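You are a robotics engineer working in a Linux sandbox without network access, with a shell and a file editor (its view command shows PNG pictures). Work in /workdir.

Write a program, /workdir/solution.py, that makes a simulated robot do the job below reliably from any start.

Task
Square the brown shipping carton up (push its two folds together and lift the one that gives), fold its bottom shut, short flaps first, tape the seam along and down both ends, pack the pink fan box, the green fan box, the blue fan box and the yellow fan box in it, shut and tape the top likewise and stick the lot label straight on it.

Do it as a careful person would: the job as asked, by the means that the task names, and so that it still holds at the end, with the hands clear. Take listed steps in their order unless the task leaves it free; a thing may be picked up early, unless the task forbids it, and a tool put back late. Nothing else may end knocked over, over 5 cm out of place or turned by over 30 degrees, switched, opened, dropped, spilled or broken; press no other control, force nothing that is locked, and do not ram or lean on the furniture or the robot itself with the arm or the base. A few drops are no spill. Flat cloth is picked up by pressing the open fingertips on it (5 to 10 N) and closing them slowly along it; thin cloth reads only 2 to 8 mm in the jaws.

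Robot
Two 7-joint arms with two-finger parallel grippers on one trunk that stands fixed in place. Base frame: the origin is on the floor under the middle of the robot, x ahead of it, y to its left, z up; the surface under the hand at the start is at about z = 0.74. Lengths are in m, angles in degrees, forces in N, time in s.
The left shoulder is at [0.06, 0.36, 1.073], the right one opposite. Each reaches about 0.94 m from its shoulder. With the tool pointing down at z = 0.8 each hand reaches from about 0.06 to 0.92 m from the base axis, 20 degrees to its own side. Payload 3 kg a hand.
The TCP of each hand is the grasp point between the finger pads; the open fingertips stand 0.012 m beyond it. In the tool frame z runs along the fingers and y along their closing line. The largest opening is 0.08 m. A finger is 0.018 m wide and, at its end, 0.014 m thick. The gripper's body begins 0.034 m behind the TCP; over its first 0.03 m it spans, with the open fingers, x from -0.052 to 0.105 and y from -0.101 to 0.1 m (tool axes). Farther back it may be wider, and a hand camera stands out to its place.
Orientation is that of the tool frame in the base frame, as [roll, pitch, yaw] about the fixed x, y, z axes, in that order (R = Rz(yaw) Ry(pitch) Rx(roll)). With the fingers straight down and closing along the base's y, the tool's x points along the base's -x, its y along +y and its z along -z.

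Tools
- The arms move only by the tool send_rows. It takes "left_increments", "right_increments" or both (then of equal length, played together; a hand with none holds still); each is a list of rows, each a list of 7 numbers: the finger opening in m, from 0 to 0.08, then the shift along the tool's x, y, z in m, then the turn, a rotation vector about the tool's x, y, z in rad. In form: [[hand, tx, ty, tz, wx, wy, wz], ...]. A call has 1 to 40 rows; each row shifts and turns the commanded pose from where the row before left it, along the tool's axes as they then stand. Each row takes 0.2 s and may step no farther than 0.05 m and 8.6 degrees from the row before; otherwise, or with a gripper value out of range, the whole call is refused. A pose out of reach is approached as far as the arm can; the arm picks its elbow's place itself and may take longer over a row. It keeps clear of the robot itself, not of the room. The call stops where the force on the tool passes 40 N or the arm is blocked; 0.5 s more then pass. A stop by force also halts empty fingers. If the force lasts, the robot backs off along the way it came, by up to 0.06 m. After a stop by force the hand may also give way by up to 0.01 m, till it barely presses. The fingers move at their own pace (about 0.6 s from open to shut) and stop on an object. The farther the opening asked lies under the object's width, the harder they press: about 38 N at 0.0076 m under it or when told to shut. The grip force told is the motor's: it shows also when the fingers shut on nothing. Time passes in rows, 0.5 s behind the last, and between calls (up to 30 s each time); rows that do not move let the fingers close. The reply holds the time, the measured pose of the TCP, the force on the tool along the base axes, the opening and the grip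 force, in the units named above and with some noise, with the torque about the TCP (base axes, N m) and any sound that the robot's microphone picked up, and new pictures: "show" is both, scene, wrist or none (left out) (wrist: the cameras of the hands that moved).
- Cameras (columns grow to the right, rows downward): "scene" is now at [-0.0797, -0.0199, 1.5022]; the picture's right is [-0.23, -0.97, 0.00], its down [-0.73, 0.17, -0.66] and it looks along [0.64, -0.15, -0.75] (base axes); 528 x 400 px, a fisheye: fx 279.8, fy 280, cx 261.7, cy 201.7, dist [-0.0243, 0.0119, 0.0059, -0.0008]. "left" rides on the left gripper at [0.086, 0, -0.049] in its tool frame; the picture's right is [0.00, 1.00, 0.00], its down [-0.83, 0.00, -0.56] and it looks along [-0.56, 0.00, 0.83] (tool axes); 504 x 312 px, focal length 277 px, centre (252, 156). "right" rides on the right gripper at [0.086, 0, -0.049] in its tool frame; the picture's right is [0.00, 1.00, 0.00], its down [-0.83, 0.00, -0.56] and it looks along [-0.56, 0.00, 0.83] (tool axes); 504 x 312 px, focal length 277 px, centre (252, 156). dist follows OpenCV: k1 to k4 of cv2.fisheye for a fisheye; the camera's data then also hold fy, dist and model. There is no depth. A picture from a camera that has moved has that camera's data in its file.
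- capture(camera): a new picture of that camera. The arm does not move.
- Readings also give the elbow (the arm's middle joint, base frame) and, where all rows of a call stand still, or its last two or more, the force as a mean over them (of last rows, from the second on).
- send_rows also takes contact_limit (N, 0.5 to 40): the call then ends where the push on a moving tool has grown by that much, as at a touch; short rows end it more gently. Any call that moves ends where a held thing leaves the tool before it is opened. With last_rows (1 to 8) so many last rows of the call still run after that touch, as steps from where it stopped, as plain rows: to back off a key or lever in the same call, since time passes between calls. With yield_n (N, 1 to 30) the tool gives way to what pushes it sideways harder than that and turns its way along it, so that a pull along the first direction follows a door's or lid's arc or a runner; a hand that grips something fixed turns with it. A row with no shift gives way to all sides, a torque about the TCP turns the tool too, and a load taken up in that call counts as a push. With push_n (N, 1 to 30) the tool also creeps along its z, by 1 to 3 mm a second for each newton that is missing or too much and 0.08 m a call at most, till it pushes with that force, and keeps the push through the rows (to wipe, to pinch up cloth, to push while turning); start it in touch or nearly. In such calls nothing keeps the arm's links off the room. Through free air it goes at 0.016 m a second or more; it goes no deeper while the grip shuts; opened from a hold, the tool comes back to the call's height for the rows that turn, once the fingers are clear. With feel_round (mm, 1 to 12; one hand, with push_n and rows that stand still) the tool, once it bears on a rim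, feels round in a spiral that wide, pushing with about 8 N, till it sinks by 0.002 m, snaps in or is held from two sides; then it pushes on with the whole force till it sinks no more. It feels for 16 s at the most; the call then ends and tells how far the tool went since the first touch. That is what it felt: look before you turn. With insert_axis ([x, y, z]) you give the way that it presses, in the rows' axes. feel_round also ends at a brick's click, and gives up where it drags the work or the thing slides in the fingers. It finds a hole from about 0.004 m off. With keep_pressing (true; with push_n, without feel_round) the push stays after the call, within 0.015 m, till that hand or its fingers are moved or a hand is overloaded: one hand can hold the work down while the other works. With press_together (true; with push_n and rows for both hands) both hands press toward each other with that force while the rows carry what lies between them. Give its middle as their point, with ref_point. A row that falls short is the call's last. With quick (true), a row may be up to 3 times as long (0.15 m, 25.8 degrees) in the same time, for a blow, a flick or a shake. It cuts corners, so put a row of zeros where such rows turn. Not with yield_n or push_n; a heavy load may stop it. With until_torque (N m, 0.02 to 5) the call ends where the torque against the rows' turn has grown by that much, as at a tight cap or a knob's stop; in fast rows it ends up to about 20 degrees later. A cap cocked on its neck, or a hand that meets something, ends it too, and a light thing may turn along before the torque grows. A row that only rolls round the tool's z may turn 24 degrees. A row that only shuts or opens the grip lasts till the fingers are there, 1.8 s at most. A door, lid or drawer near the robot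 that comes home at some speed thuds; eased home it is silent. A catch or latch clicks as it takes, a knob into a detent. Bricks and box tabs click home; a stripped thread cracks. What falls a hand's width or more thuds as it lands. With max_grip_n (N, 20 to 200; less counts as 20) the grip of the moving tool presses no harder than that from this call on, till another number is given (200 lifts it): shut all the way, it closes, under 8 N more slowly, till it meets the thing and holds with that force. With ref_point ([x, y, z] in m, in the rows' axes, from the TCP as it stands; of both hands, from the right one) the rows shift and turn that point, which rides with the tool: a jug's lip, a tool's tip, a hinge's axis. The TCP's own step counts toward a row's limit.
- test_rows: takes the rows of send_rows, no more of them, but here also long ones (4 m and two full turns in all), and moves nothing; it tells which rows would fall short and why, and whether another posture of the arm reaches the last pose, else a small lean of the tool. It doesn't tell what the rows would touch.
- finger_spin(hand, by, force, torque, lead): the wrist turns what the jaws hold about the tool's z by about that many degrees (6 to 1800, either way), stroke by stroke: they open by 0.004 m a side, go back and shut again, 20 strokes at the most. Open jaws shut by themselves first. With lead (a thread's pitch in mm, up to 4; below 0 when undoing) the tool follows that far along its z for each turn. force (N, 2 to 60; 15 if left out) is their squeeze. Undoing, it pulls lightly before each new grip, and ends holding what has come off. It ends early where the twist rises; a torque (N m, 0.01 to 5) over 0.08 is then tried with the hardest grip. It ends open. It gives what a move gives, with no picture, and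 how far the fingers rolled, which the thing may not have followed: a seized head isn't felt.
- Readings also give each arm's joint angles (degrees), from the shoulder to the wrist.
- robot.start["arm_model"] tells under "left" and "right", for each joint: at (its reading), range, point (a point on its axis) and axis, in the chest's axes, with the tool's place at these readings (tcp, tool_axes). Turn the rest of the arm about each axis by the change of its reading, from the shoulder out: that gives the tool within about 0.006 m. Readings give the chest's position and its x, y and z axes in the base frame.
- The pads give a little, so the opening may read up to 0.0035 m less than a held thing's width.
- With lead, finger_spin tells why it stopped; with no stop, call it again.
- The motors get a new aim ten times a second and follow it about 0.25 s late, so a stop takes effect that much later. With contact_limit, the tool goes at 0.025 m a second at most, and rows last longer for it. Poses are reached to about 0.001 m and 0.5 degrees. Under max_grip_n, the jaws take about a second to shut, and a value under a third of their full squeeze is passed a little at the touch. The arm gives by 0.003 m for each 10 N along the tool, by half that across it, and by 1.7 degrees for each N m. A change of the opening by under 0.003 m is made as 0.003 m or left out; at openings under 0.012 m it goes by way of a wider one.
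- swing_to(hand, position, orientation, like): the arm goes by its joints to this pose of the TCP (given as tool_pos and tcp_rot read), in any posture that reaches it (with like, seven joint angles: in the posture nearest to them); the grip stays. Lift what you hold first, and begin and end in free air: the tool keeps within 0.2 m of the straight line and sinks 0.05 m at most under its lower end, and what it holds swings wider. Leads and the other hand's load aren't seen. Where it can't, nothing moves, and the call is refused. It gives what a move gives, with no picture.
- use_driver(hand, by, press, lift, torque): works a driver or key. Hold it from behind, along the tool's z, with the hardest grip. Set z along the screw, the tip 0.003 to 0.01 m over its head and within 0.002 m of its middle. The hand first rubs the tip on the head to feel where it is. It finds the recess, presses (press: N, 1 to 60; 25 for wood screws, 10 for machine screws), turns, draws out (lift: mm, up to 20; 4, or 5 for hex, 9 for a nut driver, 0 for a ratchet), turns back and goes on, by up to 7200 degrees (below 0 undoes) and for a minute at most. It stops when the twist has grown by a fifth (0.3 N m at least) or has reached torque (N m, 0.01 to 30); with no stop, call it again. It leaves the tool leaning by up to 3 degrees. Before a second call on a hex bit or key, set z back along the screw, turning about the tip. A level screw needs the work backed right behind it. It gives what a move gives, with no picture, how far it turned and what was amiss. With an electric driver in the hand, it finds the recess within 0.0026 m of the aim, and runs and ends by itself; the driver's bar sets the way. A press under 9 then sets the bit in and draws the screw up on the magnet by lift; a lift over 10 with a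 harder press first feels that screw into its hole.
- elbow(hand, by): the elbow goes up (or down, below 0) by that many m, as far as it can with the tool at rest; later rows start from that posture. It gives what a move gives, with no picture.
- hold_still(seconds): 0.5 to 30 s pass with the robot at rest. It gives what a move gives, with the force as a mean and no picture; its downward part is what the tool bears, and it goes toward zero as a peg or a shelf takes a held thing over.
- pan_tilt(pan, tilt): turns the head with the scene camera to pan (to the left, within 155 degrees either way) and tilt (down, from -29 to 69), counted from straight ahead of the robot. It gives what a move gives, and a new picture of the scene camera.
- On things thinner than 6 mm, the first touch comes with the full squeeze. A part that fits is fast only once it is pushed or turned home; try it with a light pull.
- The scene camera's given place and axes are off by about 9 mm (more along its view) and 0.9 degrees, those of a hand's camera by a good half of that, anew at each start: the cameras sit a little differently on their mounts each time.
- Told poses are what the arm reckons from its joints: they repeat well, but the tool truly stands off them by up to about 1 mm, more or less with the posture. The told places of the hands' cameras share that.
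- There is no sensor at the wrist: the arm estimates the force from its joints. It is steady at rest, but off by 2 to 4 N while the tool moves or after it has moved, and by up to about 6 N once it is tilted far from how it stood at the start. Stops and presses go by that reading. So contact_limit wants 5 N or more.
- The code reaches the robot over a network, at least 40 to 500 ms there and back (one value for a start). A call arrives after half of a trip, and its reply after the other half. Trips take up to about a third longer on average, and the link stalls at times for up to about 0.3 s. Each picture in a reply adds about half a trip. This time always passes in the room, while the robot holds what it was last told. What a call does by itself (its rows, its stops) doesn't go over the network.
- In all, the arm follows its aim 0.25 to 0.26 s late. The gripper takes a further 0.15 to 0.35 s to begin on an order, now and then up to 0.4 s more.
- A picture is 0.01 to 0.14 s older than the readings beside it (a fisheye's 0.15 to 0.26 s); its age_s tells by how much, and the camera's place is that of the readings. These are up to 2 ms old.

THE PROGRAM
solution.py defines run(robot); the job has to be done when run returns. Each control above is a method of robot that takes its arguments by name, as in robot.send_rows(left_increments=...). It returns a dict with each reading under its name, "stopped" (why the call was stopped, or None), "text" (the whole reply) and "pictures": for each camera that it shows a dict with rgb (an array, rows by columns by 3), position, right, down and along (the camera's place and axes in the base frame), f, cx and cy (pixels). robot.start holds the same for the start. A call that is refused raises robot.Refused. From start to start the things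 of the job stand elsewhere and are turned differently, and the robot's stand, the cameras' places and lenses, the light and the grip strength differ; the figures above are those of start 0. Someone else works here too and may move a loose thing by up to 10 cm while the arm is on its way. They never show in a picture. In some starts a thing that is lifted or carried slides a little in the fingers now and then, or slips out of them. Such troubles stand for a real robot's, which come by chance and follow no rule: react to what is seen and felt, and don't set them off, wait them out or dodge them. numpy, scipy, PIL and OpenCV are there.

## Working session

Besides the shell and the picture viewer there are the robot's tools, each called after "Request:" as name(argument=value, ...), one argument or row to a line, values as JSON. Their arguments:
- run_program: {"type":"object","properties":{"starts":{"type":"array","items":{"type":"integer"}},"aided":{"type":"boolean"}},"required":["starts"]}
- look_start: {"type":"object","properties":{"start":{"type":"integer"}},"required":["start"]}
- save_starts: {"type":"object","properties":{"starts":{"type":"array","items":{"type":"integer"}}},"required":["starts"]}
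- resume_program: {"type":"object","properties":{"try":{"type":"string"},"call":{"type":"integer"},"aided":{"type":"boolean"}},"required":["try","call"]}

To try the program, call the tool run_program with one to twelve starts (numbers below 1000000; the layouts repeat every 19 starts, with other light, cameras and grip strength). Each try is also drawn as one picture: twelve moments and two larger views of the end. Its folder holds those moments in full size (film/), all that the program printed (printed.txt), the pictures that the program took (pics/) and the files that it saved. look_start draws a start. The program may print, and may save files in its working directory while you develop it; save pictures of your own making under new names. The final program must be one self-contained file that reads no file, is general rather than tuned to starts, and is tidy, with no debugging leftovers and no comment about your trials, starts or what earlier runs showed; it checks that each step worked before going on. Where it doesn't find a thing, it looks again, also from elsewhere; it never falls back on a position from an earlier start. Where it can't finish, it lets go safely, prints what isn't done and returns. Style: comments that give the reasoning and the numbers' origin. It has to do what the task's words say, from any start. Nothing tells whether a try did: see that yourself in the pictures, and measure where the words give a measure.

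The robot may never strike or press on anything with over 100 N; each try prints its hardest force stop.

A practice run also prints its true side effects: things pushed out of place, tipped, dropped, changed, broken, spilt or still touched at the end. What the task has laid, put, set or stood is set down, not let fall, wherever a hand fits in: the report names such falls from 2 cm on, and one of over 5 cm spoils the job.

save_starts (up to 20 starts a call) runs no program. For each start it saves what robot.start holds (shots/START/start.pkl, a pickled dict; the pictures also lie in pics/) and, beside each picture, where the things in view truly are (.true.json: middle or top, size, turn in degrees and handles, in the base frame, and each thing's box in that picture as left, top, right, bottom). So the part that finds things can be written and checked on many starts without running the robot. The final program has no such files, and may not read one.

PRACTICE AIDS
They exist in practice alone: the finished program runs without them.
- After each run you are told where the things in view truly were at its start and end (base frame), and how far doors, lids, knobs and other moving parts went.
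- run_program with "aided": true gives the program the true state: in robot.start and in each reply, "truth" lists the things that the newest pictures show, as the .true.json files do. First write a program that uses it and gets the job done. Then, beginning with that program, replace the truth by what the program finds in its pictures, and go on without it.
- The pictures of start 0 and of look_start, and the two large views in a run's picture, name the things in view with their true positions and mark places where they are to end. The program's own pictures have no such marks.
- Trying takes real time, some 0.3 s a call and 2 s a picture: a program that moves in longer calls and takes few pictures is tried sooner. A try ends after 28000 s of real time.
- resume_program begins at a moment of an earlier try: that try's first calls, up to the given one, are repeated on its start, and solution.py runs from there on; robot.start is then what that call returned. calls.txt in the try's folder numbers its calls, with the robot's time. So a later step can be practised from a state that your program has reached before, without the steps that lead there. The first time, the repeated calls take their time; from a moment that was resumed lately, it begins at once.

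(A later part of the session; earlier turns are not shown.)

Request:
run_program(
  starts=[1000,1001,1002,1003,1004,1005,1006,1007,1008,1009,1010,1011],
  aided=false,
)

```text
start 1000: the program ran to its end; ended at 1481 s after 674 calls; force stops 0; side effects: none; picture: runs/144_start1000/film.png
truly, at the start (base frame, m): pink fan box middle [0.439, 0.101, 0.759], turned 125.0 degrees; brown shipping carton inside top [0.43, -0.242, 0.828], turned -73.0 degrees; green fan box middle [0.473, -0.032, 0.759], turned -13.0 degrees; blue fan box middle [0.6, 0.217, 0.759], turned -1.0 degrees; yellow fan box middle [0.758, 0.126, 0.759], turned -173.0 degrees; lot label middle [0.706, -0.044, 0.815], turned -118.0 degrees; brown shipping carton left wall middle [0.463, -0.195, 0.749], turned to 2.0 degrees (shut 90.0, open 0.0); brown shipping carton left top flap middle [0.549, -0.168, 0.749], turned to 0.0 degrees (shut 90.0, open 0.0); brown shipping carton left bottom flap middle [0.377, -0.222, 0.749], turned to 0.0 degrees (shut 90.0, open 0.0); brown shipping carton front top flap middle [0.563, -0.201, 0.742], turned to 0.0 degrees (shut 90.0, open 0.0); brown shipping carton front bottom flap middle [0.383, -0.256, 0.742], turned to 0.0 degrees (shut 90.0, open 0.0); brown shipping carton back wall middle [0.523, -0.391, 0.752], turned to 178.0 degrees (shut 90.0, open 0.0); brown shipping carton back top flap middle [0.613, -0.363, 0.752], turned to 0.0 degrees (shut 90.0, open 0.0); brown shipping carton back bottom flap middle [0.434, -0.419, 0.752], turned to 0.0 degrees (shut 90.0, open 0.0); label feeder middle [0.729, -0.057, 0.777], turned -118.0 degrees
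truly, at the end (base frame, m): brown shipping carton middle [0.6, -0.259, 0.792], turned -97.0 degrees; lot label middle [0.556, -0.266, 0.845], turned 173.0 degrees; brown shipping carton right top flap middle [0.504, -0.329, 0.839], turned to 89.9 degrees (shut 90.0, open 0.0); brown shipping carton right wall middle [0.5, -0.372, 0.792], turned to 88.5 degrees (shut 90.0, open 0.0)
truly, parts that move: brown shipping carton left wall turns from 90 (shut) to 0 (open) degrees: 2 at the start, 2 to 133.4 on the way, 88.5 at the end; brown shipping carton left top flap turns from 90 (shut) to 0 (open) degrees: 0 at the start, 0 to 93.2 on the way, 89.9 at the end; brown shipping carton left bottom flap turns from 90 (shut) to 0 (open) degrees: 0 at the start, 0 to 150.6 on the way, 89.8 at the end; brown shipping carton front top flap turns from 90 (shut) to 0 (open) degrees: 0 at the start, 0 to 90.3 on the way, 90.2 at the end; brown shipping carton front bottom flap turns from 90 (shut) to 0 (open) degrees: 0 at the start, 0 to 90.3 on the way, 90.1 at the end; brown shipping carton back wall turns from 90 (shut) to 0 (open) degrees: 178 at the start, 46.6 to 178 on the way, 91.5 at the end; brown shipping carton back top flap turns from 90 (shut) to 0 (open) degrees: 0 at the start, 0 to 90.3 on the way, 90.2 at the end; brown shipping carton back bottom flap turns from 90 (shut) to 0 (open) degrees: 0 at the start, 0 to 90.3 on the way, 90 at the end

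start 1001: the program ran to its end; ended at 1517 s after 682 calls; force stops 0; side effects: none; picture: runs/144_start1001/film.png
truly, at the start (base frame, m): brown shipping carton middle [0.595, -0.17, 0.742], turned -85.0 degrees; pink fan box middle [0.484, 0.046, 0.759], turned 6.0 degrees; brown shipping carton inside top [0.551, -0.173, 0.828], turned -85.0 degrees; green fan box middle [0.468, 0.144, 0.759], turned -6.0 degrees; blue fan box middle [0.523, 0.286, 0.759], turned -111.0 degrees; yellow fan box middle [0.699, 0.214, 0.759], turned 10.0 degrees; lot label middle [0.683, 0.089, 0.815], turned -79.0 degrees; brown shipping carton back wall middle [0.609, -0.339, 0.752], turned to 178.0 degrees (shut 90.0, open 0.0); brown shipping carton back top flap middle [0.703, -0.331, 0.752], turned to 0.0 degrees (shut 90.0, open 0.0); brown shipping carton left wall middle [0.592, -0.135, 0.749], turned to 2.0 degrees (shut 90.0, open 0.0); brown shipping carton front top flap middle [0.688, -0.162, 0.742], turned to 0.0 degrees (shut 90.0, open 0.0); brown shipping carton left top flap middle [0.682, -0.127, 0.749], turned to 0.0 degrees (shut 90.0, open 0.0); brown shipping carton back bottom flap middle [0.516, -0.347, 0.752], turned to 0.0 degrees (shut 90.0, open 0.0); brown shipping carton front bottom flap middle [0.501, -0.178, 0.742], turned to 0.0 degrees (shut 90.0, open 0.0); brown shipping carton left bottom flap middle [0.502, -0.142, 0.749], turned to 0.0 degrees (shut 90.0, open 0.0); leaflet middle [0.898, -0.366, 0.873], turned -98.0 degrees
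truly, at the end (base frame, m): brown shipping carton middle [0.583, -0.228, 0.792], turned -97.0 degrees; lot label middle [0.536, -0.231, 0.845], turned 173.0 degrees; brown shipping carton right top flap middle [0.486, -0.299, 0.839], turned to 90.0 degrees (shut 90.0, open 0.0)
truly, parts that move: brown shipping carton back wall turns from 90 (shut) to 0 (open) degrees: 178 at the start, 46 to 178 on the way, 92.1 at the end; brown shipping carton back top flap turns from 90 (shut) to 0 (open) degrees: 0 at the start, -0.2 to 90.3 on the way, 90.2 at the end; brown shipping carton left wall turns from 90 (shut) to 0 (open) degrees: 2 at the start, 2 to 134 on the way, 87.9 at the end; brown shipping carton front top flap turns from 90 (shut) to 0 (open) degrees: 0 at the start, 0 to 90.3 on the way, 90.2 at the end; brown shipping carton left top flap turns from 90 (shut) to 0 (open) degrees: 0 at the start, 0 to 93.8 on the way, 89.9 at the end; brown shipping carton back bottom flap turns from 90 (shut) to 0 (open) degrees: 0 at the start, 0 to 90.3 on the way, 90 at the end; brown shipping carton front bottom flap turns from 90 (shut) to 0 (open) degrees: 0 at the start, 0 to 90.3 on the way, 90.1 at the end; brown shipping carton left bottom flap turns from 90 (shut) to 0 (open) degrees: 0 at the start, 0 to 150.4 on the way, 89.7 at the end

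start 1002: the program ran to its end; ended at 1889 s after 827 calls; force stops 0; side effects: none; picture: runs/144_start1002/film.png
truly, at the start (base frame, m): brown shipping carton middle [0.595, -0.135, 0.742], turned -90.0 degrees; pink fan box middle [0.593, 0.056, 0.759], turned 149.0 degrees; brown shipping carton inside top [0.55, -0.135, 0.828], turned -90.0 degrees; green fan box middle [0.796, 0.265, 0.759], turned -15.0 degrees; blue fan box middle [0.485, 0.261, 0.759], turned -62.0 degrees; yellow fan box middle [0.62, 0.31, 0.759], turned 162.0 degrees; lot label middle [0.745, 0.08, 0.815], turned -90.0 degrees; brown shipping carton front top flap middle [0.689, -0.135, 0.742], turned to 0.0 degrees (shut 90.0, open 0.0); brown shipping carton left top flap middle [0.685, -0.1, 0.749], turned to 0.0 degrees (shut 90.0, open 0.0); brown shipping carton left wall middle [0.595, -0.1, 0.749], turned to 2.0 degrees (shut 90.0, open 0.0); brown shipping carton back wall middle [0.595, -0.305, 0.752], turned to 178.0 degrees (shut 90.0, open 0.0); brown shipping carton back top flap middle [0.689, -0.305, 0.752], turned to 0.0 degrees (shut 90.0, open 0.0); brown shipping carton front bottom flap middle [0.501, -0.135, 0.742], turned to 0.0 degrees (shut 90.0, open 0.0); brown shipping carton left bottom flap middle [0.505, -0.1, 0.749], turned to 0.0 degrees (shut 90.0, open 0.0); brown shipping carton back bottom flap middle [0.501, -0.305, 0.752], turned to 0.0 degrees (shut 90.0, open 0.0); label feeder middle [0.771, 0.08, 0.777], turned -90.0 degrees
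truly, at the end (base frame, m): brown shipping carton middle [0.632, -0.205, 0.792], turned -96.0 degrees; lot label middle [0.586, -0.208, 0.845], turned 174.0 degrees
truly, parts that move: brown shipping carton front top flap turns from 90 (shut) to 0 (open) degrees: 0 at the start, -0.1 to 90.3 on the way, 90.2 at the end; brown shipping carton left top flap turns from 90 (shut) to 0 (open) degrees: 0 at the start, 0 to 94.2 on the way, 89.9 at the end; brown shipping carton left wall turns from 90 (shut) to 0 (open) degrees: 2 at the start, 2 to 133.8 on the way, 88.5 at the end; brown shipping carton back wall turns from 90 (shut) to 0 (open) degrees: 178 at the start, 46.2 to 178 on the way, 91.5 at the end; brown shipping carton back top flap turns from 90 (shut) to 0 (open) degrees: 0 at the start, 0 to 90.3 on the way, 90.2 at the end; brown shipping carton front bottom flap turns from 90 (shut) to 0 (open) degrees: 0 at the start, 0 to 90.3 on the way, 90.1 at the end; brown shipping carton left bottom flap turns from 90 (shut) to 0 (open) degrees: 0 at the start, 0 to 151.1 on the way, 89.8 at the end; brown shipping carton back bottom flap turns from 90 (shut) to 0 (open) degrees: 0 at the start, 0 to 90.3 on the way, 90 at the end
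Trying again because a move ended early (stopped in row 3 (right hand): the held thing left the tool; the commanded pose is now the measured one).

start 1003: the program ran to its end; ended at 1780 s after 747 calls; force stops 0; side effects: none; picture: runs/144_start1003/film.png
truly, at the start (base frame, m): brown shipping carton middle [0.591, -0.252, 0.742], turned -81.0 degrees; pink fan box middle [0.693, -0.043, 0.759], turned -171.0 degrees; brown shipping carton inside top [0.547, -0.259, 0.828], turned -81.0 degrees; green fan box middle [0.694, 0.048, 0.759], turned 2.0 degrees; blue fan box middle [0.597, 0.21, 0.759], turned 145.0 degrees; yellow fan box middle [0.844, 0.184, 0.759], turned 107.0 degrees; lot label middle [0.833, -0.04, 0.815], turned -93.0 degrees; brown shipping carton left bottom flap middle [0.497, -0.232, 0.749], turned to 0.0 degrees (shut 90.0, open 0.0); brown shipping carton front bottom flap middle [0.499, -0.267, 0.742], turned to 0.0 degrees (shut 90.0, open 0.0); brown shipping carton left wall middle [0.586, -0.218, 0.749], turned to 2.0 degrees (shut 90.0, open 0.0); brown shipping carton back bottom flap middle [0.525, -0.435, 0.752], turned to 0.0 degrees (shut 90.0, open 0.0); brown shipping carton back wall middle [0.618, -0.42, 0.752], turned to 178.0 degrees (shut 90.0, open 0.0); brown shipping carton left top flap middle [0.675, -0.204, 0.749], turned to 0.0 degrees (shut 90.0, open 0.0); brown shipping carton front top flap middle [0.684, -0.238, 0.742], turned to 0.0 degrees (shut 90.0, open 0.0); brown shipping carton back top flap middle [0.71, -0.406, 0.752], turned to 0.0 degrees (shut 90.0, open 0.0)
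truly, at the end (base frame, m): brown shipping carton middle [0.682, -0.306, 0.792], turned -99.0 degrees; lot label middle [0.553, -0.294, 0.845], turned 172.0 degrees; brown shipping carton right top flap middle [0.582, -0.373, 0.839], turned to 89.8 degrees (shut 90.0, open 0.0)
truly, parts that move: brown shipping carton left bottom flap turns from 90 (shut) to 0 (open) degrees: 0 at the start, 0 to 151.2 on the way, 89.7 at the end; brown shipping carton front bottom flap turns from 90 (shut) to 0 (open) degrees: 0 at the start, 0 to 90.3 on the way, 90.1 at the end; brown shipping carton left wall turns from 90 (shut) to 0 (open) degrees: 2 at the start, 2 to 134.4 on the way, 87.8 at the end; brown shipping carton back bottom flap turns from 90 (shut) to 0 (open) degrees: 0 at the start, 0 to 90.3 on the way, 90 at the end; brown shipping carton back wall turns from 90 (shut) to 0 (open) degrees: 178 at the start, 45.6 to 178 on the way, 92.2 at the end; brown shipping carton left top flap turns from 90 (shut) to 0 (open) degrees: 0 at the start, 0 to 94.6 on the way, 89.8 at the end; brown shipping carton front top flap turns from 90 (shut) to 0 (open) degrees: 0 at the start, 0 to 90.3 on the way, 90.1 at the end; brown shipping carton back top flap turns from 90 (shut) to 0 (open) degrees: 0 at the start, 0 to 90.3 on the way, 90.1 at the end

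start 1004: the program ran to its end; ended at 2814 s after 1321 calls; force stops 0; side effects: none; picture: runs/144_start1004/film.png
truly, at the start (base frame, m): pink fan box middle [0.431, 0.01, 0.759], turned -11.0 degrees; brown shipping carton inside top [0.451, -0.217, 0.828], turned -4.0 degrees; green fan box middle [0.467, 0.1, 0.759], turned 6.0 degrees; blue fan box middle [0.566, 0.188, 0.759], turned -166.0 degrees; yellow fan box middle [0.808, 0.132, 0.759], turned -78.0 degrees; lot label middle [0.616, 0.031, 0.815], turned -78.0 degrees; label feeder middle [0.642, 0.037, 0.777], turned -78.0 degrees; brown shipping carton back wall middle [0.624, -0.185, 0.752], turned to 178.0 degrees (shut 90.0, open 0.0); brown shipping carton back bottom flap middle [0.617, -0.278, 0.752], turned to 0.0 degrees (shut 90.0, open 0.0); brown shipping carton left wall middle [0.419, -0.17, 0.749], turned to 2.0 degrees (shut 90.0, open 0.0); brown shipping carton front bottom flap middle [0.448, -0.266, 0.742], turned to 0.0 degrees (shut 90.0, open 0.0); brown shipping carton left bottom flap middle [0.413, -0.26, 0.749], turned to 0.0 degrees (shut 90.0, open 0.0); brown shipping carton back top flap middle [0.63, -0.091, 0.752], turned to 0.0 degrees (shut 90.0, open 0.0); brown shipping carton front top flap middle [0.461, -0.079, 0.742], turned to 0.0 degrees (shut 90.0, open 0.0); brown shipping carton left top flap middle [0.426, -0.081, 0.749], turned to 0.0 degrees (shut 90.0, open 0.0); leaflet middle [0.839, -0.327, 0.873], turned -98.0 degrees
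truly, at the end (base frame, m): brown shipping carton middle [0.528, -0.277, 0.792], turned -107.0 degrees; lot label middle [0.484, -0.272, 0.845], turned 163.0 degrees; brown shipping carton right top flap middle [0.42, -0.33, 0.839], turned to 89.9 degrees (shut 90.0, open 0.0); red tape gun middle [0.493, -0.542, 0.769], turned 9.0 degrees; brown shipping carton right wall middle [0.409, -0.372, 0.792], turned to 88.1 degrees (shut 90.0, open 0.0)
truly, parts that move: brown shipping carton back wall turns from 90 (shut) to 0 (open) degrees: 178 at the start, 46 to 178 on the way, 91.9 at the end; brown shipping carton back bottom flap turns from 90 (shut) to 0 (open) degrees: 0 at the start, 0 to 90.4 on the way, 90 at the end; brown shipping carton left wall turns from 90 (shut) to 0 (open) degrees: 2 at the start, 2 to 134 on the way, 88.1 at the end; brown shipping carton front bottom flap turns from 90 (shut) to 0 (open) degrees: 0 at the start, 0 to 90.4 on the way, 90 at the end; brown shipping carton left bottom flap turns from 90 (shut) to 0 (open) degrees: 0 at the start, 0 to 151.4 on the way, 89.8 at the end; brown shipping carton back top flap turns from 90 (shut) to 0 (open) degrees: 0 at the start, 0 to 90.3 on the way, 90.2 at the end; brown shipping carton front top flap turns from 90 (shut) to 0 (open) degrees: 0 at the start, 0 to 90.3 on the way, 90.2 at the end; brown shipping carton left top flap turns from 90 (shut) to 0 (open) degrees: 0 at the start, 0 to 93.2 on the way, 89.9 at the end
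Trying again because a move ended early (stopped in row 5 (right hand): the held thing left the tool; the commanded pose is now the measured one).
Trying again because the tape gun has slipped out.
Trying again because the tape gun has slipped out.
Trying again because the tape gun has slipped out.

start 1005: the program ran to its end; ended at 2814 s after 1400 calls; force stops 0; side effects: none; picture: runs/144_start1005/film.png
truly, at the start (base frame, m): pink fan box middle [0.515, -0.002, 0.759], turned 30.0 degrees; brown shipping carton inside top [0.585, -0.229, 0.828], turned -88.0 degrees; green fan box middle [0.585, 0.135, 0.759], turned -2.0 degrees; blue fan box middle [0.63, 0.252, 0.759], turned 162.0 degrees; yellow fan box middle [0.833, 0.141, 0.759], turned -14.0 degrees; lot label middle [0.761, -0.011, 0.815], turned -116.0 degrees; brown shipping carton left bottom flap middle [0.538, -0.196, 0.749], turned to 0.0 degrees (shut 90.0, open 0.0); brown shipping carton front bottom flap middle [0.536, -0.231, 0.742], turned to 0.0 degrees (shut 90.0, open 0.0); brown shipping carton left wall middle [0.628, -0.192, 0.749], turned to 2.0 degrees (shut 90.0, open 0.0); brown shipping carton back bottom flap middle [0.543, -0.401, 0.752], turned to 0.0 degrees (shut 90.0, open 0.0); brown shipping carton back wall middle [0.636, -0.397, 0.752], turned to 178.0 degrees (shut 90.0, open 0.0); brown shipping carton left top flap middle [0.718, -0.188, 0.749], turned to 0.0 degrees (shut 90.0, open 0.0); brown shipping carton front top flap middle [0.723, -0.223, 0.742], turned to 0.0 degrees (shut 90.0, open 0.0); brown shipping carton back top flap middle [0.73, -0.393, 0.752], turned to 0.0 degrees (shut 90.0, open 0.0); label feeder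 middle [0.785, -0.022, 0.777], turned -116.0 degrees
truly, at the end (base frame, m): brown shipping carton middle [0.642, -0.234, 0.792], turned -97.0 degrees; lot label middle [0.598, -0.237, 0.845], turned 173.0 degrees
truly, parts that move: brown shipping carton left bottom flap turns from 90 (shut) to 0 (open) degrees: 0 at the start, 0 to 151 on the way, 89.8 at the end; brown shipping carton front bottom flap turns from 90 (shut) to 0 (open) degrees: 0 at the start, 0 to 90.3 on the way, 90.1 at the end; brown shipping carton left wall turns from 90 (shut) to 0 (open) degrees: 2 at the start, 2 to 134.4 on the way, 88.7 at the end; brown shipping carton back bottom flap turns from 90 (shut) to 0 (open) degrees: 0 at the start, 0 to 90.4 on the way, 90 at the end; brown shipping carton back wall turns from 90 (shut) to 0 (open) degrees: 178 at the start, 45.6 to 178 on the way, 91.3 at the end; brown shipping carton left top flap turns from 90 (shut) to 0 (open) degrees: 0 at the start, 0 to 91.9 on the way, 89.8 at the end; brown shipping carton front top flap turns from 90 (shut) to 0 (open) degrees: 0 at the start, -0.1 to 90.3 on the way, 90.1 at the end; brown shipping carton back top flap turns from 90 (shut) to 0 (open) degrees: 0 at the start, 0 to 90.3 on the way, 90.1 at the end
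Trying again because a move ended early (stopped in row 21 (right hand): the held thing left the tool; the commanded pose is now the measured one).
Trying again because the tape gun could not be brought back.
Trying again because a move ended early (stopped in row 4 (right hand): the held thing left the tool; the commanded pose is now the measured one).

start 1006: the program ran to its end; ended at 1427 s after 673 calls; force stops 0; side effects: none; picture: runs/144_start1006/film.png
truly, at the start (base frame, m): pink fan box middle [0.566, 0.045, 0.759], turned -25.0 degrees; brown shipping carton inside top [0.592, -0.2, 0.828], turned -60.0 degrees; green fan box middle [0.572, 0.186, 0.759], turned 179.0 degrees; blue fan box middle [0.604, 0.329, 0.759], turned 153.0 degrees; yellow fan box middle [0.815, 0.27, 0.759], turned -42.0 degrees; lot label middle [0.81, 0.062, 0.815], turned -72.0 degrees; brown shipping carton left bottom flap middle [0.535, -0.192, 0.749], turned to 0.0 degrees (shut 90.0, open 0.0); brown shipping carton front bottom flap middle [0.549, -0.224, 0.742], turned to 0.0 degrees (shut 90.0, open 0.0); brown shipping carton left wall middle [0.613, -0.147, 0.749], turned to 2.0 degrees (shut 90.0, open 0.0); brown shipping carton left top flap middle [0.692, -0.103, 0.749], turned to 0.0 degrees (shut 90.0, open 0.0); brown shipping carton front top flap middle [0.712, -0.131, 0.742], turned to 0.0 degrees (shut 90.0, open 0.0); brown shipping carton back bottom flap middle [0.633, -0.372, 0.752], turned to 0.0 degrees (shut 90.0, open 0.0); brown shipping carton back wall middle [0.715, -0.325, 0.752], turned to 178.0 degrees (shut 90.0, open 0.0); brown shipping carton back top flap middle [0.796, -0.279, 0.752], turned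 to 0.0 degrees (shut 90.0, open 0.0)
truly, at the end (base frame, m): brown shipping carton middle [0.681, -0.244, 0.792], turned -97.0 degrees; lot label middle [0.638, -0.248, 0.845], turned 172.0 degrees
truly, parts that move: brown shipping carton left bottom flap turns from 90 (shut) to 0 (open) degrees: 0 at the start, 0 to 152.3 on the way, 89.8 at the end; brown shipping carton front bottom flap turns from 90 (shut) to 0 (open) degrees: 0 at the start, 0 to 90.3 on the way, 90.1 at the end; brown shipping carton left wall turns from 90 (shut) to 0 (open) degrees: 2 at the start, 2 to 133.7 on the way, 87.8 at the end; brown shipping carton left top flap turns from 90 (shut) to 0 (open) degrees: 0 at the start, 0 to 92.8 on the way, 89.9 at the end; brown shipping carton front top flap turns from 90 (shut) to 0 (open) degrees: 0 at the start, 0 to 90.3 on the way, 90.2 at the end; brown shipping carton back bottom flap turns from 90 (shut) to 0 (open) degrees: 0 at the start, 0 to 90.3 on the way, 90 at the end; brown shipping carton back wall turns from 90 (shut) to 0 (open) degrees: 178 at the start, 46.3 to 178 on the way, 92.2 at the end; brown shipping carton back top flap turns from 90 (shut) to 0 (open) degrees: 0 at the start, -0.2 to 90.3 on the way, 90.2 at the end

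start 1007: the program ran to its end; ended at 1617 s after 829 calls; force stops 0; side effects: none; picture: runs/144_start1007/film.png
truly, at the start (base frame, m): brown shipping carton middle [0.518, -0.296, 0.742], turned -88.0 degrees; pink fan box middle [0.613, -0.118, 0.759], turned -167.0 degrees; brown shipping carton inside top [0.474, -0.298, 0.828], turned -88.0 degrees; green fan box middle [0.51, -0.023, 0.759], turned 9.0 degrees; blue fan box middle [0.646, 0.09, 0.759], turned 178.0 degrees; yellow fan box middle [0.855, 0.087, 0.759], turned -50.0 degrees; lot label middle [0.761, -0.163, 0.815], turned -75.0 degrees; brown shipping carton back wall middle [0.526, -0.466, 0.752], turned to 178.0 degrees (shut 90.0, open 0.0); brown shipping carton back bottom flap middle [0.432, -0.47, 0.752], turned to 0.0 degrees (shut 90.0, open 0.0); brown shipping carton back top flap middle [0.619, -0.462, 0.752], turned to 0.0 degrees (shut 90.0, open 0.0); brown shipping carton left wall middle [0.517, -0.261, 0.749], turned to 2.0 degrees (shut 90.0, open 0.0); brown shipping carton front bottom flap middle [0.425, -0.301, 0.742], turned to 0.0 degrees (shut 90.0, open 0.0); brown shipping carton front top flap middle [0.612, -0.292, 0.742], turned to 0.0 degrees (shut 90.0, open 0.0); brown shipping carton left bottom flap middle [0.427, -0.265, 0.749], turned to 0.0 degrees (shut 90.0, open 0.0); brown shipping carton left top flap middle [0.607, -0.258, 0.749], turned to 0.0 degrees (shut 90.0, open 0.0); label feeder middle [0.787, -0.156, 0.777], turned -75.0 degrees
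truly, at the end (base frame, m): brown shipping carton middle [0.625, -0.014, 0.792], turned -117.0 degrees; lot label middle [0.58, -0.002, 0.845], turned 153.0 degrees
truly, parts that move: brown shipping carton back wall turns from 90 (shut) to 0 (open) degrees: 178 at the start, 46.5 to 178 on the way, 92.2 at the end; brown shipping carton back bottom flap turns from 90 (shut) to 0 (open) degrees: 0 at the start, 0 to 90.3 on the way, 90 at the end; brown shipping carton back top flap turns from 90 (shut) to 0 (open) degrees: 0 at the start, -0.6 to 90.3 on the way, 90.1 at the end; brown shipping carton left wall turns from 90 (shut) to 0 (open) degrees: 2 at the start, 2 to 133.5 on the way, 87.8 at the end; brown shipping carton front bottom flap turns from 90 (shut) to 0 (open) degrees: 0 at the start, 0 to 90.3 on the way, 90 at the end; brown shipping carton front top flap turns from 90 (shut) to 0 (open) degrees: 0 at the start, 0 to 90.3 on the way, 90.1 at the end; brown shipping carton left bottom flap turns from 90 (shut) to 0 (open) degrees: 0 at the start, 0 to 151.3 on the way, 89.8 at the end; brown shipping carton left top flap turns from 90 (shut) to 0 (open) degrees: 0 at the start, 0 to 91.4 on the way, 89.9 at the end
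Trying again because the label does not stay in its place.
Trying again because the label does not stay in its place.

start 1008: the program ran to its end; ended at 1426 s after 649 calls; force stops 0; side effects: none; picture: runs/144_start1008/film.png
truly, at the start (base frame, m): pink fan box middle [0.398, 0.064, 0.759], turned 102.0 degrees; brown shipping carton inside top [0.417, -0.145, 0.828], turned -88.0 degrees; green fan box middle [0.539, 0.058, 0.759], turned -1.0 degrees; blue fan box middle [0.525, 0.198, 0.759], turned 21.0 degrees; yellow fan box middle [0.72, 0.128, 0.759], turned -143.0 degrees; lot label middle [0.678, -0.048, 0.815], turned -76.0 degrees; brown shipping carton back wall middle [0.467, -0.314, 0.752], turned to 178.0 degrees (shut 90.0, open 0.0); brown shipping carton left wall middle [0.461, -0.109, 0.749], turned to 2.0 degrees (shut 90.0, open 0.0); brown shipping carton back top flap middle [0.561, -0.311, 0.752], turned to 0.0 degrees (shut 90.0, open 0.0); brown shipping carton back bottom flap middle [0.373, -0.316, 0.752], turned to 0.0 degrees (shut 90.0, open 0.0); brown shipping carton front top flap middle [0.555, -0.141, 0.742], turned to 0.0 degrees (shut 90.0, open 0.0); brown shipping carton front bottom flap middle [0.368, -0.147, 0.742], turned to 0.0 degrees (shut 90.0, open 0.0); brown shipping carton left top flap middle [0.55, -0.106, 0.749], turned to 0.0 degrees (shut 90.0, open 0.0); brown shipping carton left bottom flap middle [0.371, -0.111, 0.749], turned to 0.0 degrees (shut 90.0, open 0.0); label feeder middle [0.703, -0.042, 0.777], turned -76.0 degrees; red tape gun middle [0.544, -0.579, 0.769], turned 7.0 degrees
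truly, at the end (base frame, m): brown shipping carton middle [0.538, -0.343, 0.792], turned -102.0 degrees; lot label middle [0.492, -0.34, 0.845], turned 168.0 degrees; brown shipping carton right top flap middle [0.436, -0.404, 0.839], turned to 89.9 degrees (shut 90.0, open 0.0); brown shipping carton right wall middle [0.428, -0.446, 0.792], turned to 88.7 degrees (shut 90.0, open 0.0); brown shipping carton back top flap middle [0.41, -0.32, 0.843], turned to 90.2 degrees (shut 90.0, open 0.0); brown shipping carton front top flap middle [0.496, -0.334, 0.843], turned to 90.2 degrees (shut 90.0, open 0.0); red tape gun middle [0.536, -0.58, 0.769], turned 7.0 degrees
truly, parts that move: brown shipping carton back wall turns from 90 (shut) to 0 (open) degrees: 178 at the start, 45.1 to 178 on the way, 91.3 at the end; brown shipping carton left wall turns from 90 (shut) to 0 (open) degrees: 2 at the start, 2 to 134.9 on the way, 88.7 at the end; brown shipping carton back top flap turns from 90 (shut) to 0 (open) degrees: 0 at the start, 0 to 90.3 on the way, 90.2 at the end; brown shipping carton back bottom flap turns from 90 (shut) to 0 (open) degrees: 0 at the start, 0 to 90.4 on the way, 90 at the end; brown shipping carton front top flap turns from 90 (shut) to 0 (open) degrees: 0 at the start, -0.1 to 90.3 on the way, 90.2 at the end; brown shipping carton front bottom flap turns from 90 (shut) to 0 (open) degrees: 0 at the start, 0 to 90.3 on the way, 90.1 at the end; brown shipping carton left top flap turns from 90 (shut) to 0 (open) degrees: 0 at the start, 0 to 96.1 on the way, 89.9 at the end; brown shipping carton left bottom flap turns from 90 (shut) to 0 (open) degrees: 0 at the start, 0 to 149.6 on the way, 89.8 at the end

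start 1009: the program ran to its end; ended at 1670 s after 695 calls; force stops 0; side effects: none; picture: runs/144_start1009/film.png
truly, at the start (base frame, m): brown shipping carton middle [0.7, -0.261, 0.742], turned -89.0 degrees; pink fan box middle [0.568, -0.053, 0.759], turned 172.0 degrees; brown shipping carton inside top [0.656, -0.262, 0.828], turned -89.0 degrees; green fan box middle [0.562, 0.035, 0.759], turned -10.0 degrees; blue fan box middle [0.626, 0.207, 0.759], turned -40.0 degrees; yellow fan box middle [0.84, 0.187, 0.759], turned -49.0 degrees; lot label middle [0.775, 0.003, 0.815], turned -65.0 degrees; brown shipping carton left bottom flap middle [0.609, -0.227, 0.749], turned to 0.0 degrees (shut 90.0, open 0.0); brown shipping carton front bottom flap middle [0.606, -0.263, 0.742], turned to 0.0 degrees (shut 90.0, open 0.0); brown shipping carton left wall middle [0.699, -0.225, 0.749], turned to 2.0 degrees (shut 90.0, open 0.0); brown shipping carton back bottom flap middle [0.61, -0.432, 0.752], turned to 0.0 degrees (shut 90.0, open 0.0); brown shipping carton left top flap middle [0.789, -0.223, 0.749], turned to 0.0 degrees (shut 90.0, open 0.0); brown shipping carton back wall middle [0.704, -0.43, 0.752], turned to 178.0 degrees (shut 90.0, open 0.0); brown shipping carton front top flap middle [0.794, -0.258, 0.742], turned to 0.0 degrees (shut 90.0, open 0.0); label feeder middle [0.799, 0.013, 0.777], turned -65.0 degrees; brown shipping carton back top flap middle [0.798, -0.428, 0.752], turned to 0.0 degrees (shut 90.0, open 0.0)
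truly, at the end (base frame, m): brown shipping carton middle [0.677, -0.32, 0.792], turned -93.0 degrees; lot label middle [0.548, -0.321, 0.845], turned 177.0 degrees; brown shipping carton right top flap middle [0.585, -0.396, 0.839], turned to 89.9 degrees (shut 90.0, open 0.0)
truly, parts that move: brown shipping carton left bottom flap turns from 90 (shut) to 0 (open) degrees: 0 at the start, 0 to 150.3 on the way, 89.8 at the end; brown shipping carton front bottom flap turns from 90 (shut) to 0 (open) degrees: 0 at the start, 0 to 90.3 on the way, 90.1 at the end; brown shipping carton left wall turns from 90 (shut) to 0 (open) degrees: 2 at the start, 2 to 133.6 on the way, 88.3 at the end; brown shipping carton back bottom flap turns from 90 (shut) to 0 (open) degrees: 0 at the start, 0 to 90.3 on the way, 90 at the end; brown shipping carton left top flap turns from 90 (shut) to 0 (open) degrees: 0 at the start, 0 to 96.1 on the way, 89.9 at the end; brown shipping carton back wall turns from 90 (shut) to 0 (open) degrees: 178 at the start, 46.4 to 178 on the way, 91.7 at the end; brown shipping carton front top flap turns from 90 (shut) to 0 (open) degrees: 0 at the start, -0.8 to 90.3 on the way, 90.2 at the end; brown shipping carton back top flap turns from 90 (shut) to 0 (open) degrees: 0 at the start, -0.2 to 90.3 on the way, 90.2 at the end

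start 1010: the program ran to its end; ended at 2241 s after 1137 calls; force stops 0; side effects: none; picture: runs/144_start1010/film.png
truly, at the start (base frame, m): brown shipping carton middle [0.512, -0.11, 0.742], turned -93.0 degrees; pink fan box middle [0.436, 0.089, 0.759], turned 3.0 degrees; brown shipping carton inside top [0.468, -0.108, 0.828], turned -93.0 degrees; green fan box middle [0.597, 0.102, 0.759], turned -99.0 degrees; blue fan box middle [0.509, 0.209, 0.759], turned 102.0 degrees; yellow fan box middle [0.648, 0.309, 0.759], turned 150.0 degrees; lot label middle [0.684, 0.078, 0.815], turned -84.0 degrees; brown shipping carton front top flap middle [0.606, -0.115, 0.742], turned to 0.0 degrees (shut 90.0, open 0.0); brown shipping carton back top flap middle [0.598, -0.285, 0.752], turned to 0.0 degrees (shut 90.0, open 0.0); brown shipping carton left top flap middle [0.604, -0.08, 0.749], turned to 0.0 degrees (shut 90.0, open 0.0); leaflet middle [0.892, -0.297, 0.873], turned -87.0 degrees; brown shipping carton back wall middle [0.504, -0.28, 0.752], turned to 178.0 degrees (shut 90.0, open 0.0); brown shipping carton left wall middle [0.514, -0.075, 0.749], turned to 2.0 degrees (shut 90.0, open 0.0); label feeder middle [0.71, 0.08, 0.777], turned -84.0 degrees; brown shipping carton front bottom flap middle [0.418, -0.106, 0.742], turned to 0.0 degrees (shut 90.0, open 0.0); brown shipping carton left bottom flap middle [0.424, -0.071, 0.749], turned to 0.0 degrees (shut 90.0, open 0.0)
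truly, at the end (base frame, m): brown shipping carton middle [0.556, -0.21, 0.792], turned -100.0 degrees; lot label middle [0.511, -0.207, 0.845], turned 170.0 degrees
truly, parts that move: brown shipping carton front top flap turns from 90 (shut) to 0 (open) degrees: 0 at the start, 0 to 90.3 on the way, 90.2 at the end; brown shipping carton back top flap turns from 90 (shut) to 0 (open) degrees: 0 at the start, 0 to 90.3 on the way, 90.2 at the end; brown shipping carton left top flap turns from 90 (shut) to 0 (open) degrees: 0 at the start, 0 to 92.4 on the way, 89.9 at the end; brown shipping carton back wall turns from 90 (shut) to 0 (open) degrees: 178 at the start, 45 to 178 on the way, 92.1 at the end; brown shipping carton left wall turns from 90 (shut) to 0 (open) degrees: 2 at the start, 2 to 135 on the way, 87.9 at the end; brown shipping carton front bottom flap turns from 90 (shut) to 0 (open) degrees: 0 at the start, 0 to 90.3 on the way, 90 at the end; brown shipping carton left bottom flap turns from 90 (shut) to 0 (open) degrees: 0 at the start, 0 to 149.1 on the way, 89.7 at the end; brown shipping carton back bottom flap turns from 90 (shut) to 0 (open) degrees: 0 at the start, 0 to 90.3 on the way, 90 at the end
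Trying again because a move ended early (stopped in row 6 (right hand): the held thing left the tool; the commanded pose is now the measured one).
Trying again because a move ended early (stopped in row 5 (right hand): the held thing left the tool; the commanded pose is now the measured one).

start 1011: the program ran to its end; ended at 2104 s after 939 calls; force stops 0; side effects: none; picture: runs/144_start1011/film.png
truly, at the start (base frame, m): brown shipping carton middle [0.545, -0.085, 0.742], turned -90.0 degrees; pink fan box middle [0.51, 0.115, 0.759], turned 0.0 degrees; brown shipping carton inside top [0.5, -0.085, 0.828], turned -90.0 degrees; green fan box middle [0.643, 0.307, 0.759], turned 76.0 degrees; blue fan box middle [0.512, 0.334, 0.759], turned 163.0 degrees; yellow fan box middle [0.744, 0.33, 0.759], turned -110.0 degrees; lot label middle [0.695, 0.13, 0.815], turned -90.0 degrees; brown shipping carton left bottom flap middle [0.455, -0.05, 0.749], turned to 0.0 degrees (shut 90.0, open 0.0); brown shipping carton front bottom flap middle [0.451, -0.085, 0.742], turned to 0.0 degrees (shut 90.0, open 0.0); brown shipping carton left wall middle [0.545, -0.05, 0.749], turned to 2.0 degrees (shut 90.0, open 0.0); brown shipping carton back bottom flap middle [0.451, -0.255, 0.752], turned to 0.0 degrees (shut 90.0, open 0.0); label feeder middle [0.721, 0.13, 0.777], turned -90.0 degrees; brown shipping carton left top flap middle [0.635, -0.05, 0.749], turned to 0.0 degrees (shut 90.0, open 0.0); brown shipping carton back wall middle [0.545, -0.255, 0.752], turned to 178.0 degrees (shut 90.0, open 0.0); brown shipping carton front top flap middle [0.639, -0.085, 0.742], turned to 0.0 degrees (shut 90.0, open 0.0); brown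 shipping carton back top flap middle [0.639, -0.255, 0.752], turned to 0.0 degrees (shut 90.0, open 0.0)
truly, at the end (base frame, m): brown shipping carton middle [0.582, -0.189, 0.792], turned -96.0 degrees; lot label middle [0.538, -0.195, 0.845], turned 173.0 degrees
truly, parts that move: brown shipping carton left bottom flap turns from 90 (shut) to 0 (open) degrees: 0 at the start, 0 to 150.9 on the way, 89.8 at the end; brown shipping carton front bottom flap turns from 90 (shut) to 0 (open) degrees: 0 at the start, 0 to 90.3 on the way, 90.1 at the end; brown shipping carton left wall turns from 90 (shut) to 0 (open) degrees: 2 at the start, 2 to 133.9 on the way, 88.3 at the end; brown shipping carton back bottom flap turns from 90 (shut) to 0 (open) degrees: 0 at the start, 0 to 90.3 on the way, 90 at the end; brown shipping carton left top flap turns from 90 (shut) to 0 (open) degrees: 0 at the start, 0 to 94.6 on the way, 89.9 at the end; brown shipping carton back wall turns from 90 (shut) to 0 (open) degrees: 178 at the start, 46.1 to 178 on the way, 91.7 at the end; brown shipping carton front top flap turns from 90 (shut) to 0 (open) degrees: 0 at the start, 0 to 90.3 on the way, 90.2 at the end; brown shipping carton back top flap turns from 90 (shut) to 0 (open) degrees: 0 at the start, 0 to 90.3 on the way, 90.2 at the end
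Trying again because a move ended early (stopped in row 33 (right hand): the held thing left the tool; the commanded pose is now the measured one).
```

```bash
cd /workdir; cmp S.py solution.py && cp solution.py solution_run144.py && cp -r src src_bak144; ls runs/144_start1007; ls runs/144_start1007/pics | head -6; ls runs/144_start1007/pics | wc -l; tail -5 runs/144_start1007/calls.txt | cut -c1-200; sed -n '/^    def packed/,/^    def attempt/p' src/g_job.py
```

```text
calls.txt
film
film.png
pics
printed.txt
solution.py
000_left.json
000_left.png
000_right.json
000_right.png
000_scene.json
000_scene.png
410
825 1610.9 s capture
826 1611.0 s capture
827 1613.5 s swing_to
828 1616.0 s swing_to
829 1616.8 s send_rows
    def packed(self):
        """The colours that the left hand sees inside the carton, from above it."""
        self.fly(left=inside(self.carton, 1.02, 0, opening=0.08))
        picture = self.rig.picture("left")
        floor = grid(self.carton, np.arange(-0.115, 0.116, 0.005), np.arange(-0.08, 0.081, 0.005), 0.785)
        # A box's top covers 230 of these points; print and shadows take up to half of them.
        return [colour for colour in BOX_COLOURS if picture.sample(picture.mask(colour) * picture.clear, floor).sum() > 40]

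    def pack(self, colour):
        """The first two boxes go to the ends, the others between them."""
        for _ in range(7):
            if self.offered == colour and colour in self.packed():  # it may have got there in spite of trouble
                self.boxes.pop(colour, None)
                return self.measure()
            self.fetch()
            self.locate_boxes()
            try:
                grip = self.pick_box(colour, lambda spot: plan_grip(spot, PACKING_GRIPS, self.blocks_around(colour)))
                self.offered = colour
                self.lay_in(colour, grip, *PLACES[-len(self.boxes)])
            except NoRoom:
                self.move_box(colour, rims(self.carton_shape().quads()))
            except Dropped:
                self.put_back = None
        raise Trouble(f"the {colour} fan box could not be packed")

    def lay_in(self, colour, grip, side, along, pushed_to):
        rig = self.rig

        def at(z, along, roll=0, opening=0.0, across=0.027):
            return inside(self.carton, z, side * along, across, side * roll, opening)

        self.carry_box(at(0.99, 0))
        box = carried(colour, FAN_BOX, rig.pose("left"), box_holding, (grip[1], grip[3], 0), (0.01, 0.005, 8))
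        fit([box], [rig.picture("left")])
        # Box and hand share the 0.17 between the long walls only if it is held 0.009 to 0.045 beyond its middle.
        if found(box) and not (0.011 < box.values[0] < 0.043 and abs(box.values[2]) < 12):
            return self.put_back()
        # The hand's body is nearly as long as the carton, so it gets off the middle only by leaning.
        rig.move(left=[at(z, 0.014, 13) for z in (0.88, 0.84)], step=0.012)
        for along in (along, along - 0.006):  # a finger that lands on a packed box tries again nearer to the middle
            with contextlib.suppress(Touched):
                rig.move(left=[at(0.825, along, 13), at(0.783, along, 13)], step=0.005, contact_limit=10)
            if rig.pose("left").position[2] < 0.798:
                break
        rig.move(left=rig.pose("left").opened(0))  # this takes the wrist off a flap that it may have come to rest on
        rig.grip("left", 0.058)
        self.put_back = None
        rig.move(left=[at(0.815, along - 0.005, 13, 0.058), at(0.83, 0, 0, 0.058)], step=0.008)
        if pushed_to:  # the fingers go down shut beside the box and push it by opening
            opening = min(0.08, 2 * pushed_to)
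            first, last = along - 0.039, pushed_to - 0.014 - opening / 2
            rig.grip("left", 0)
            with contextlib.suppress(Touched):
                rig.move(left=[at(0.82, first), at(0.777, first, across=0.024)], step=0.005, contact_limit=10)
                shares = *np.linspace(0.1, 1, 10), 1, 1
                rig.move(left=[at(0.777, first + (last - first) * share, 0, opening * share, 0.024) for share in shares], loose=True)
            rig.move(left=at(0.8, last - 0.006, 0, opening - 0.01), step=0.01, loose=True)
        rig.move(left=at(1.0, 0, 0, None), step=0.03)

    # ------------------------------------------------------------ the label

    def sight_label(self):
        """Looks at the label from where the left hand is, and tells if it lies where it was thought to."""
        spot, label = self.label, lying("white", LABEL, self.label)
        seen = self.refit(label, "left", "scene")
        self.label = aligned((label if seen else self.locate("the label", find_label)).spot, spot)
        return seen and apart(self.label, spot) < 0.012

    def peel_label(self):
        """Sets the carton aside if need be, pinches the label's loose end and peels it off the feeder."""
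        rig = self.rig
        for go in range(1, 7):
            self.park("right")
            self.fly(left=within_reach("left", gaze(np.append(self.label[:2], LABEL_Z), self.label[2], 0.34, 15)))
            if not self.sight_label():
                continue
            self.label_across, goal, tilt = plan_labelling(self.carton, self.label, self.table, self.fixed_blocks(), go)
            if apart(goal, self.carton) > 0.015:
                self.carry_carton(goal, tilt)
                continue
            before = peeling(self.label, -0.035, 0.04)
            self.fly(left=[before.moved(Z * 0.12), before.moved(Z * 0.03)])
            if self.sight_label():
                break
        else:
            raise Trouble("the label does not stay in its place")
        rig.move(left=[peeling(self.label, pulled, 0.04) for pulled in (-0.035, 0)], step=0.005, contact_limit=16)
        rig.grip("left", 0)
        rig.move(left=[within_reach("left", peeling(self.label, pulled)) for pulled in (0.02, 0.06, 0.115)], step=0.004)
        self.label_on = "hand"
        rig.move(left=within_reach("left", rig.aim["left"].moved(Z * 0.06 - heading(self.label[2]) * 0.03)), step=0.01)

    def place_for_label(self):
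        return shifted(self.carton, 0, self.label_across)

    def lay_label(self):
        """The left hand lays the hanging end on and pays the label out; the right one holds that end down."""
        rig, lay, dab = self.rig, partial(laying, self.place_for_label()), partial(dabbing, self.place_for_label())
        self.park("left")
        left_behind = lying("white", LABEL, self.label)
        fit([left_behind], [rig.picture("scene")])
        if found(left_behind):
            self.label_on = "feeder"
            raise Trouble("the label has stayed on the feeder")
        self.fly(left=lay(0, 0.181), right=dab(-0.1, 0.1))
        self.confirm()
        rig.move(left=lay(0, 0.096), step=0.02)
        # The fingertips stay 0.099, the label's free length, from where its end has come down.
        way = (-0.0105, 0.0874), (-0.001, 0.076), (0.007, 0.0655), (0.0145, 0.055), (0.021, 0.045), (0.026, 0.032), (0.031, 0.028)
        rig.move(left=[lay(*key) for key in way], step=0.004)
        rig.move(right=[dab(-0.08, 0.04), dab(-0.052, 0.012)], step=0.02)
        rig.move(right=[dab(-0.052, -0.003), dab(-0.052, 0.005), dab(-0.03, 0.005), dab(-0.03, -0.003)], step=0.002)
        rig.grip("left", 0.014)
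        self.label_on = "carton"
        rig.move(left=[lay(0.055, 0.028, 0.014), lay(0.09, 0.03, 0.014)], step=0.003)
        rig.move(left=lay(0.2, 0.15, 0.014))

    def stick_label(self):
        rig = self.rig
        if self.label_on == "feeder":
            self.peel_label()
        dab = partial(dabbing, self.place_for_label(), lean=10)  # more upright, so that the hand's camera clears the carton
        if self.label_on == "hand":
            self.lay_label()
        else:
            self.fly(right=dab(-0.03, 0.03))
        for along in (-0.01, 0.01, 0.03, 0.045):
            rig.move(right=[rig.aim["right"].moved(Z * 0.012), dab(along, 0.009)], step=0.008)
            rig.move(right=dab(along, -0.003), step=0.002)
        self.measure()
        label = lying("white", LABEL + Z * (LEVELS[UPRIGHT][2] - LABEL_Z), self.place_for_label())
        fit([label], self.pictures)
        if not found(label) or abs(label.spot[2] - self.carton[2]) > 5:
            raise Trouble("the label does not lie straight on the carton")

    def attempt(self, step):
```

```bash
cd /workdir; cmp solution.py solution_run144.py && echo same; wc -l solution.py; ls runs | grep ^144; cat off.py | head -60; ls runs/144_start1000; cat runs/144_start1000/printed.txt
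```

```text
same
2680 solution.py
144_start1000
144_start1001
144_start1002
144_start1003
144_start1004
144_start1005
144_start1006
144_start1007
144_start1008
144_start1009
144_start1010
144_start1011
from S import *
import pickle,glob,json
np.set_printoptions(precision=4, suppress=True, linewidth=200)
def start_pics(s):
    st=pickle.load(open(f'/workdir/shots/{s}/start.pkl','rb'))
    sp=np.concatenate([arm_spheres(h,st[h+'_joint angles']) for h in HANDS]+[hand_spheres(np.array(st[h+'_tool_pos']),down(0),0.08) for h in HANDS])
    return {n:Picture(Camera(n),d,sp) for n,d in st['pictures'].items()}
def run_pics(d,cams=None,sel='*'):
    cams=cams or {n:Camera(n) for n in('scene','left','right')}; out=[]
    for f in sorted(glob.glob(f'{d}/p{sel}_*.pkl')):
        k=pickle.load(open(f,'rb')); sp=np.concatenate([arm_spheres(h,k['joints'][h]) for h in HANDS]+[hand_spheres(*k['pose'][h]) for h in HANDS])
        p=Picture(cams[k['name']],k['data'],sp); p.k=k; p.tag=f.split('/')[-1][:-4]; t=k['truth'] or []
        p.truth={x['name']:x for x in (t['things'] if isinstance(t,dict) else t)}; out.append(p)
    return out,cams
def draw(p,things,sc=2,extra=(),crop=None,edges=True):
    im=cv2.resize(p.data['rgb'][:,:,::-1],None,fx=sc,fy=sc,interpolation=cv2.INTER_CUBIC)
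    cl=cv2.resize(p.clear,None,fx=sc,fy=sc,interpolation=cv2.INTER_NEAREST); im[cl==0]=im[cl==0]*0.6
    T=lambda uv:np.int32(((uv+0.5)*sc-0.5)*8)
    for t in things:
        for q in t.quads():
            r=(q[:,None]+(np.roll(q,-1,0)-q)[:,None]*np.arange(4)[:,None]/4).reshape(-1,3); cv2.polylines(im,[T(p.project(r))],True,(255,255,0),1,cv2.LINE_AA,3)
        if edges and t.colour!='dark':
            n,E=outline(t,p,0.006)
            if E:
                for uv in E[4]: cv2.circle(im,tuple(int(v) for v in T(uv)),8,(0,0,255),-1,cv2.LINE_AA,3)
    for P in extra: cv2.polylines(im,[T(p.project(P))],False,(0,255,0),1,cv2.LINE_AA,3)
    if crop: im=im[int(crop[1]*sc):int(crop[3]*sc),int(crop[0]*sc):int(crop[2]*sc)]
    cv2.putText(im,getattr(p,'tag',''),(3,14),0,0.5,(0,255,255),1)
    return im
def mont(ims,cols,out='/workdir/v/a.png'):
    H=max(i.shape[0] for i in ims);W=max(i.shape[1] for i in ims); rows=-(-len(ims)//cols); M=np.zeros((rows*H,cols*W,3),np.uint8)
    for k,i in enumerate(ims): M[k//cols*H:k//cols*H+i.shape[0],k%cols*W:k%cols*W+i.shape[1]]=i
    cv2.imwrite(out,M)
def load(run,*nums):
    """pictures by number, with the cameras as they were known then"""
    out=[]
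    for n in nums:
        f=glob.glob(f'/workdir/runs/{run}/p{n:03d}_*.pkl')[0]; k=pickle.load(open(f,'rb'))
        c=Camera(k['name']); c.cast,c.error=k['cams'][k['name']]
        sp=np.concatenate([arm_spheres(h,k['joints'][h]) for h in HANDS]+[hand_spheres(*k['pose'][h]) for h in HANDS])
        p=Picture(c,k['data'],sp); p.k=k; p.tag=f.split('/')[-1][:-4]; t=k['truth'] or []
        p.truth={x['name']:x for x in (t['things'] if isinstance(t,dict) else t)}; out.append(p)
    return out
calls.txt
film
film.png
pics
printed.txt
solution.py
```

```bash
cd /workdir; grep -n "^def \|^class \|^    def " solution.py | sed -n '1,260p' | awk -F'[ (:]' '{printf "%s ", $0; print ""}' | cut -c1-70 | column -c 220 | head -100; sed -n '/^def run/,$p' solution.py
```

```text
def run(robot):
    job = Job(robot)
    steps = job.steps()
    for i, (_, step) in enumerate(steps):
        try:
            job.attempt(step)
        except Trouble as trouble:
            print(f"Stopped because {trouble}. Not done: " + "; ".join(name for name, _ in steps[i:]) + ".")
            returnbash: column: command not found
```

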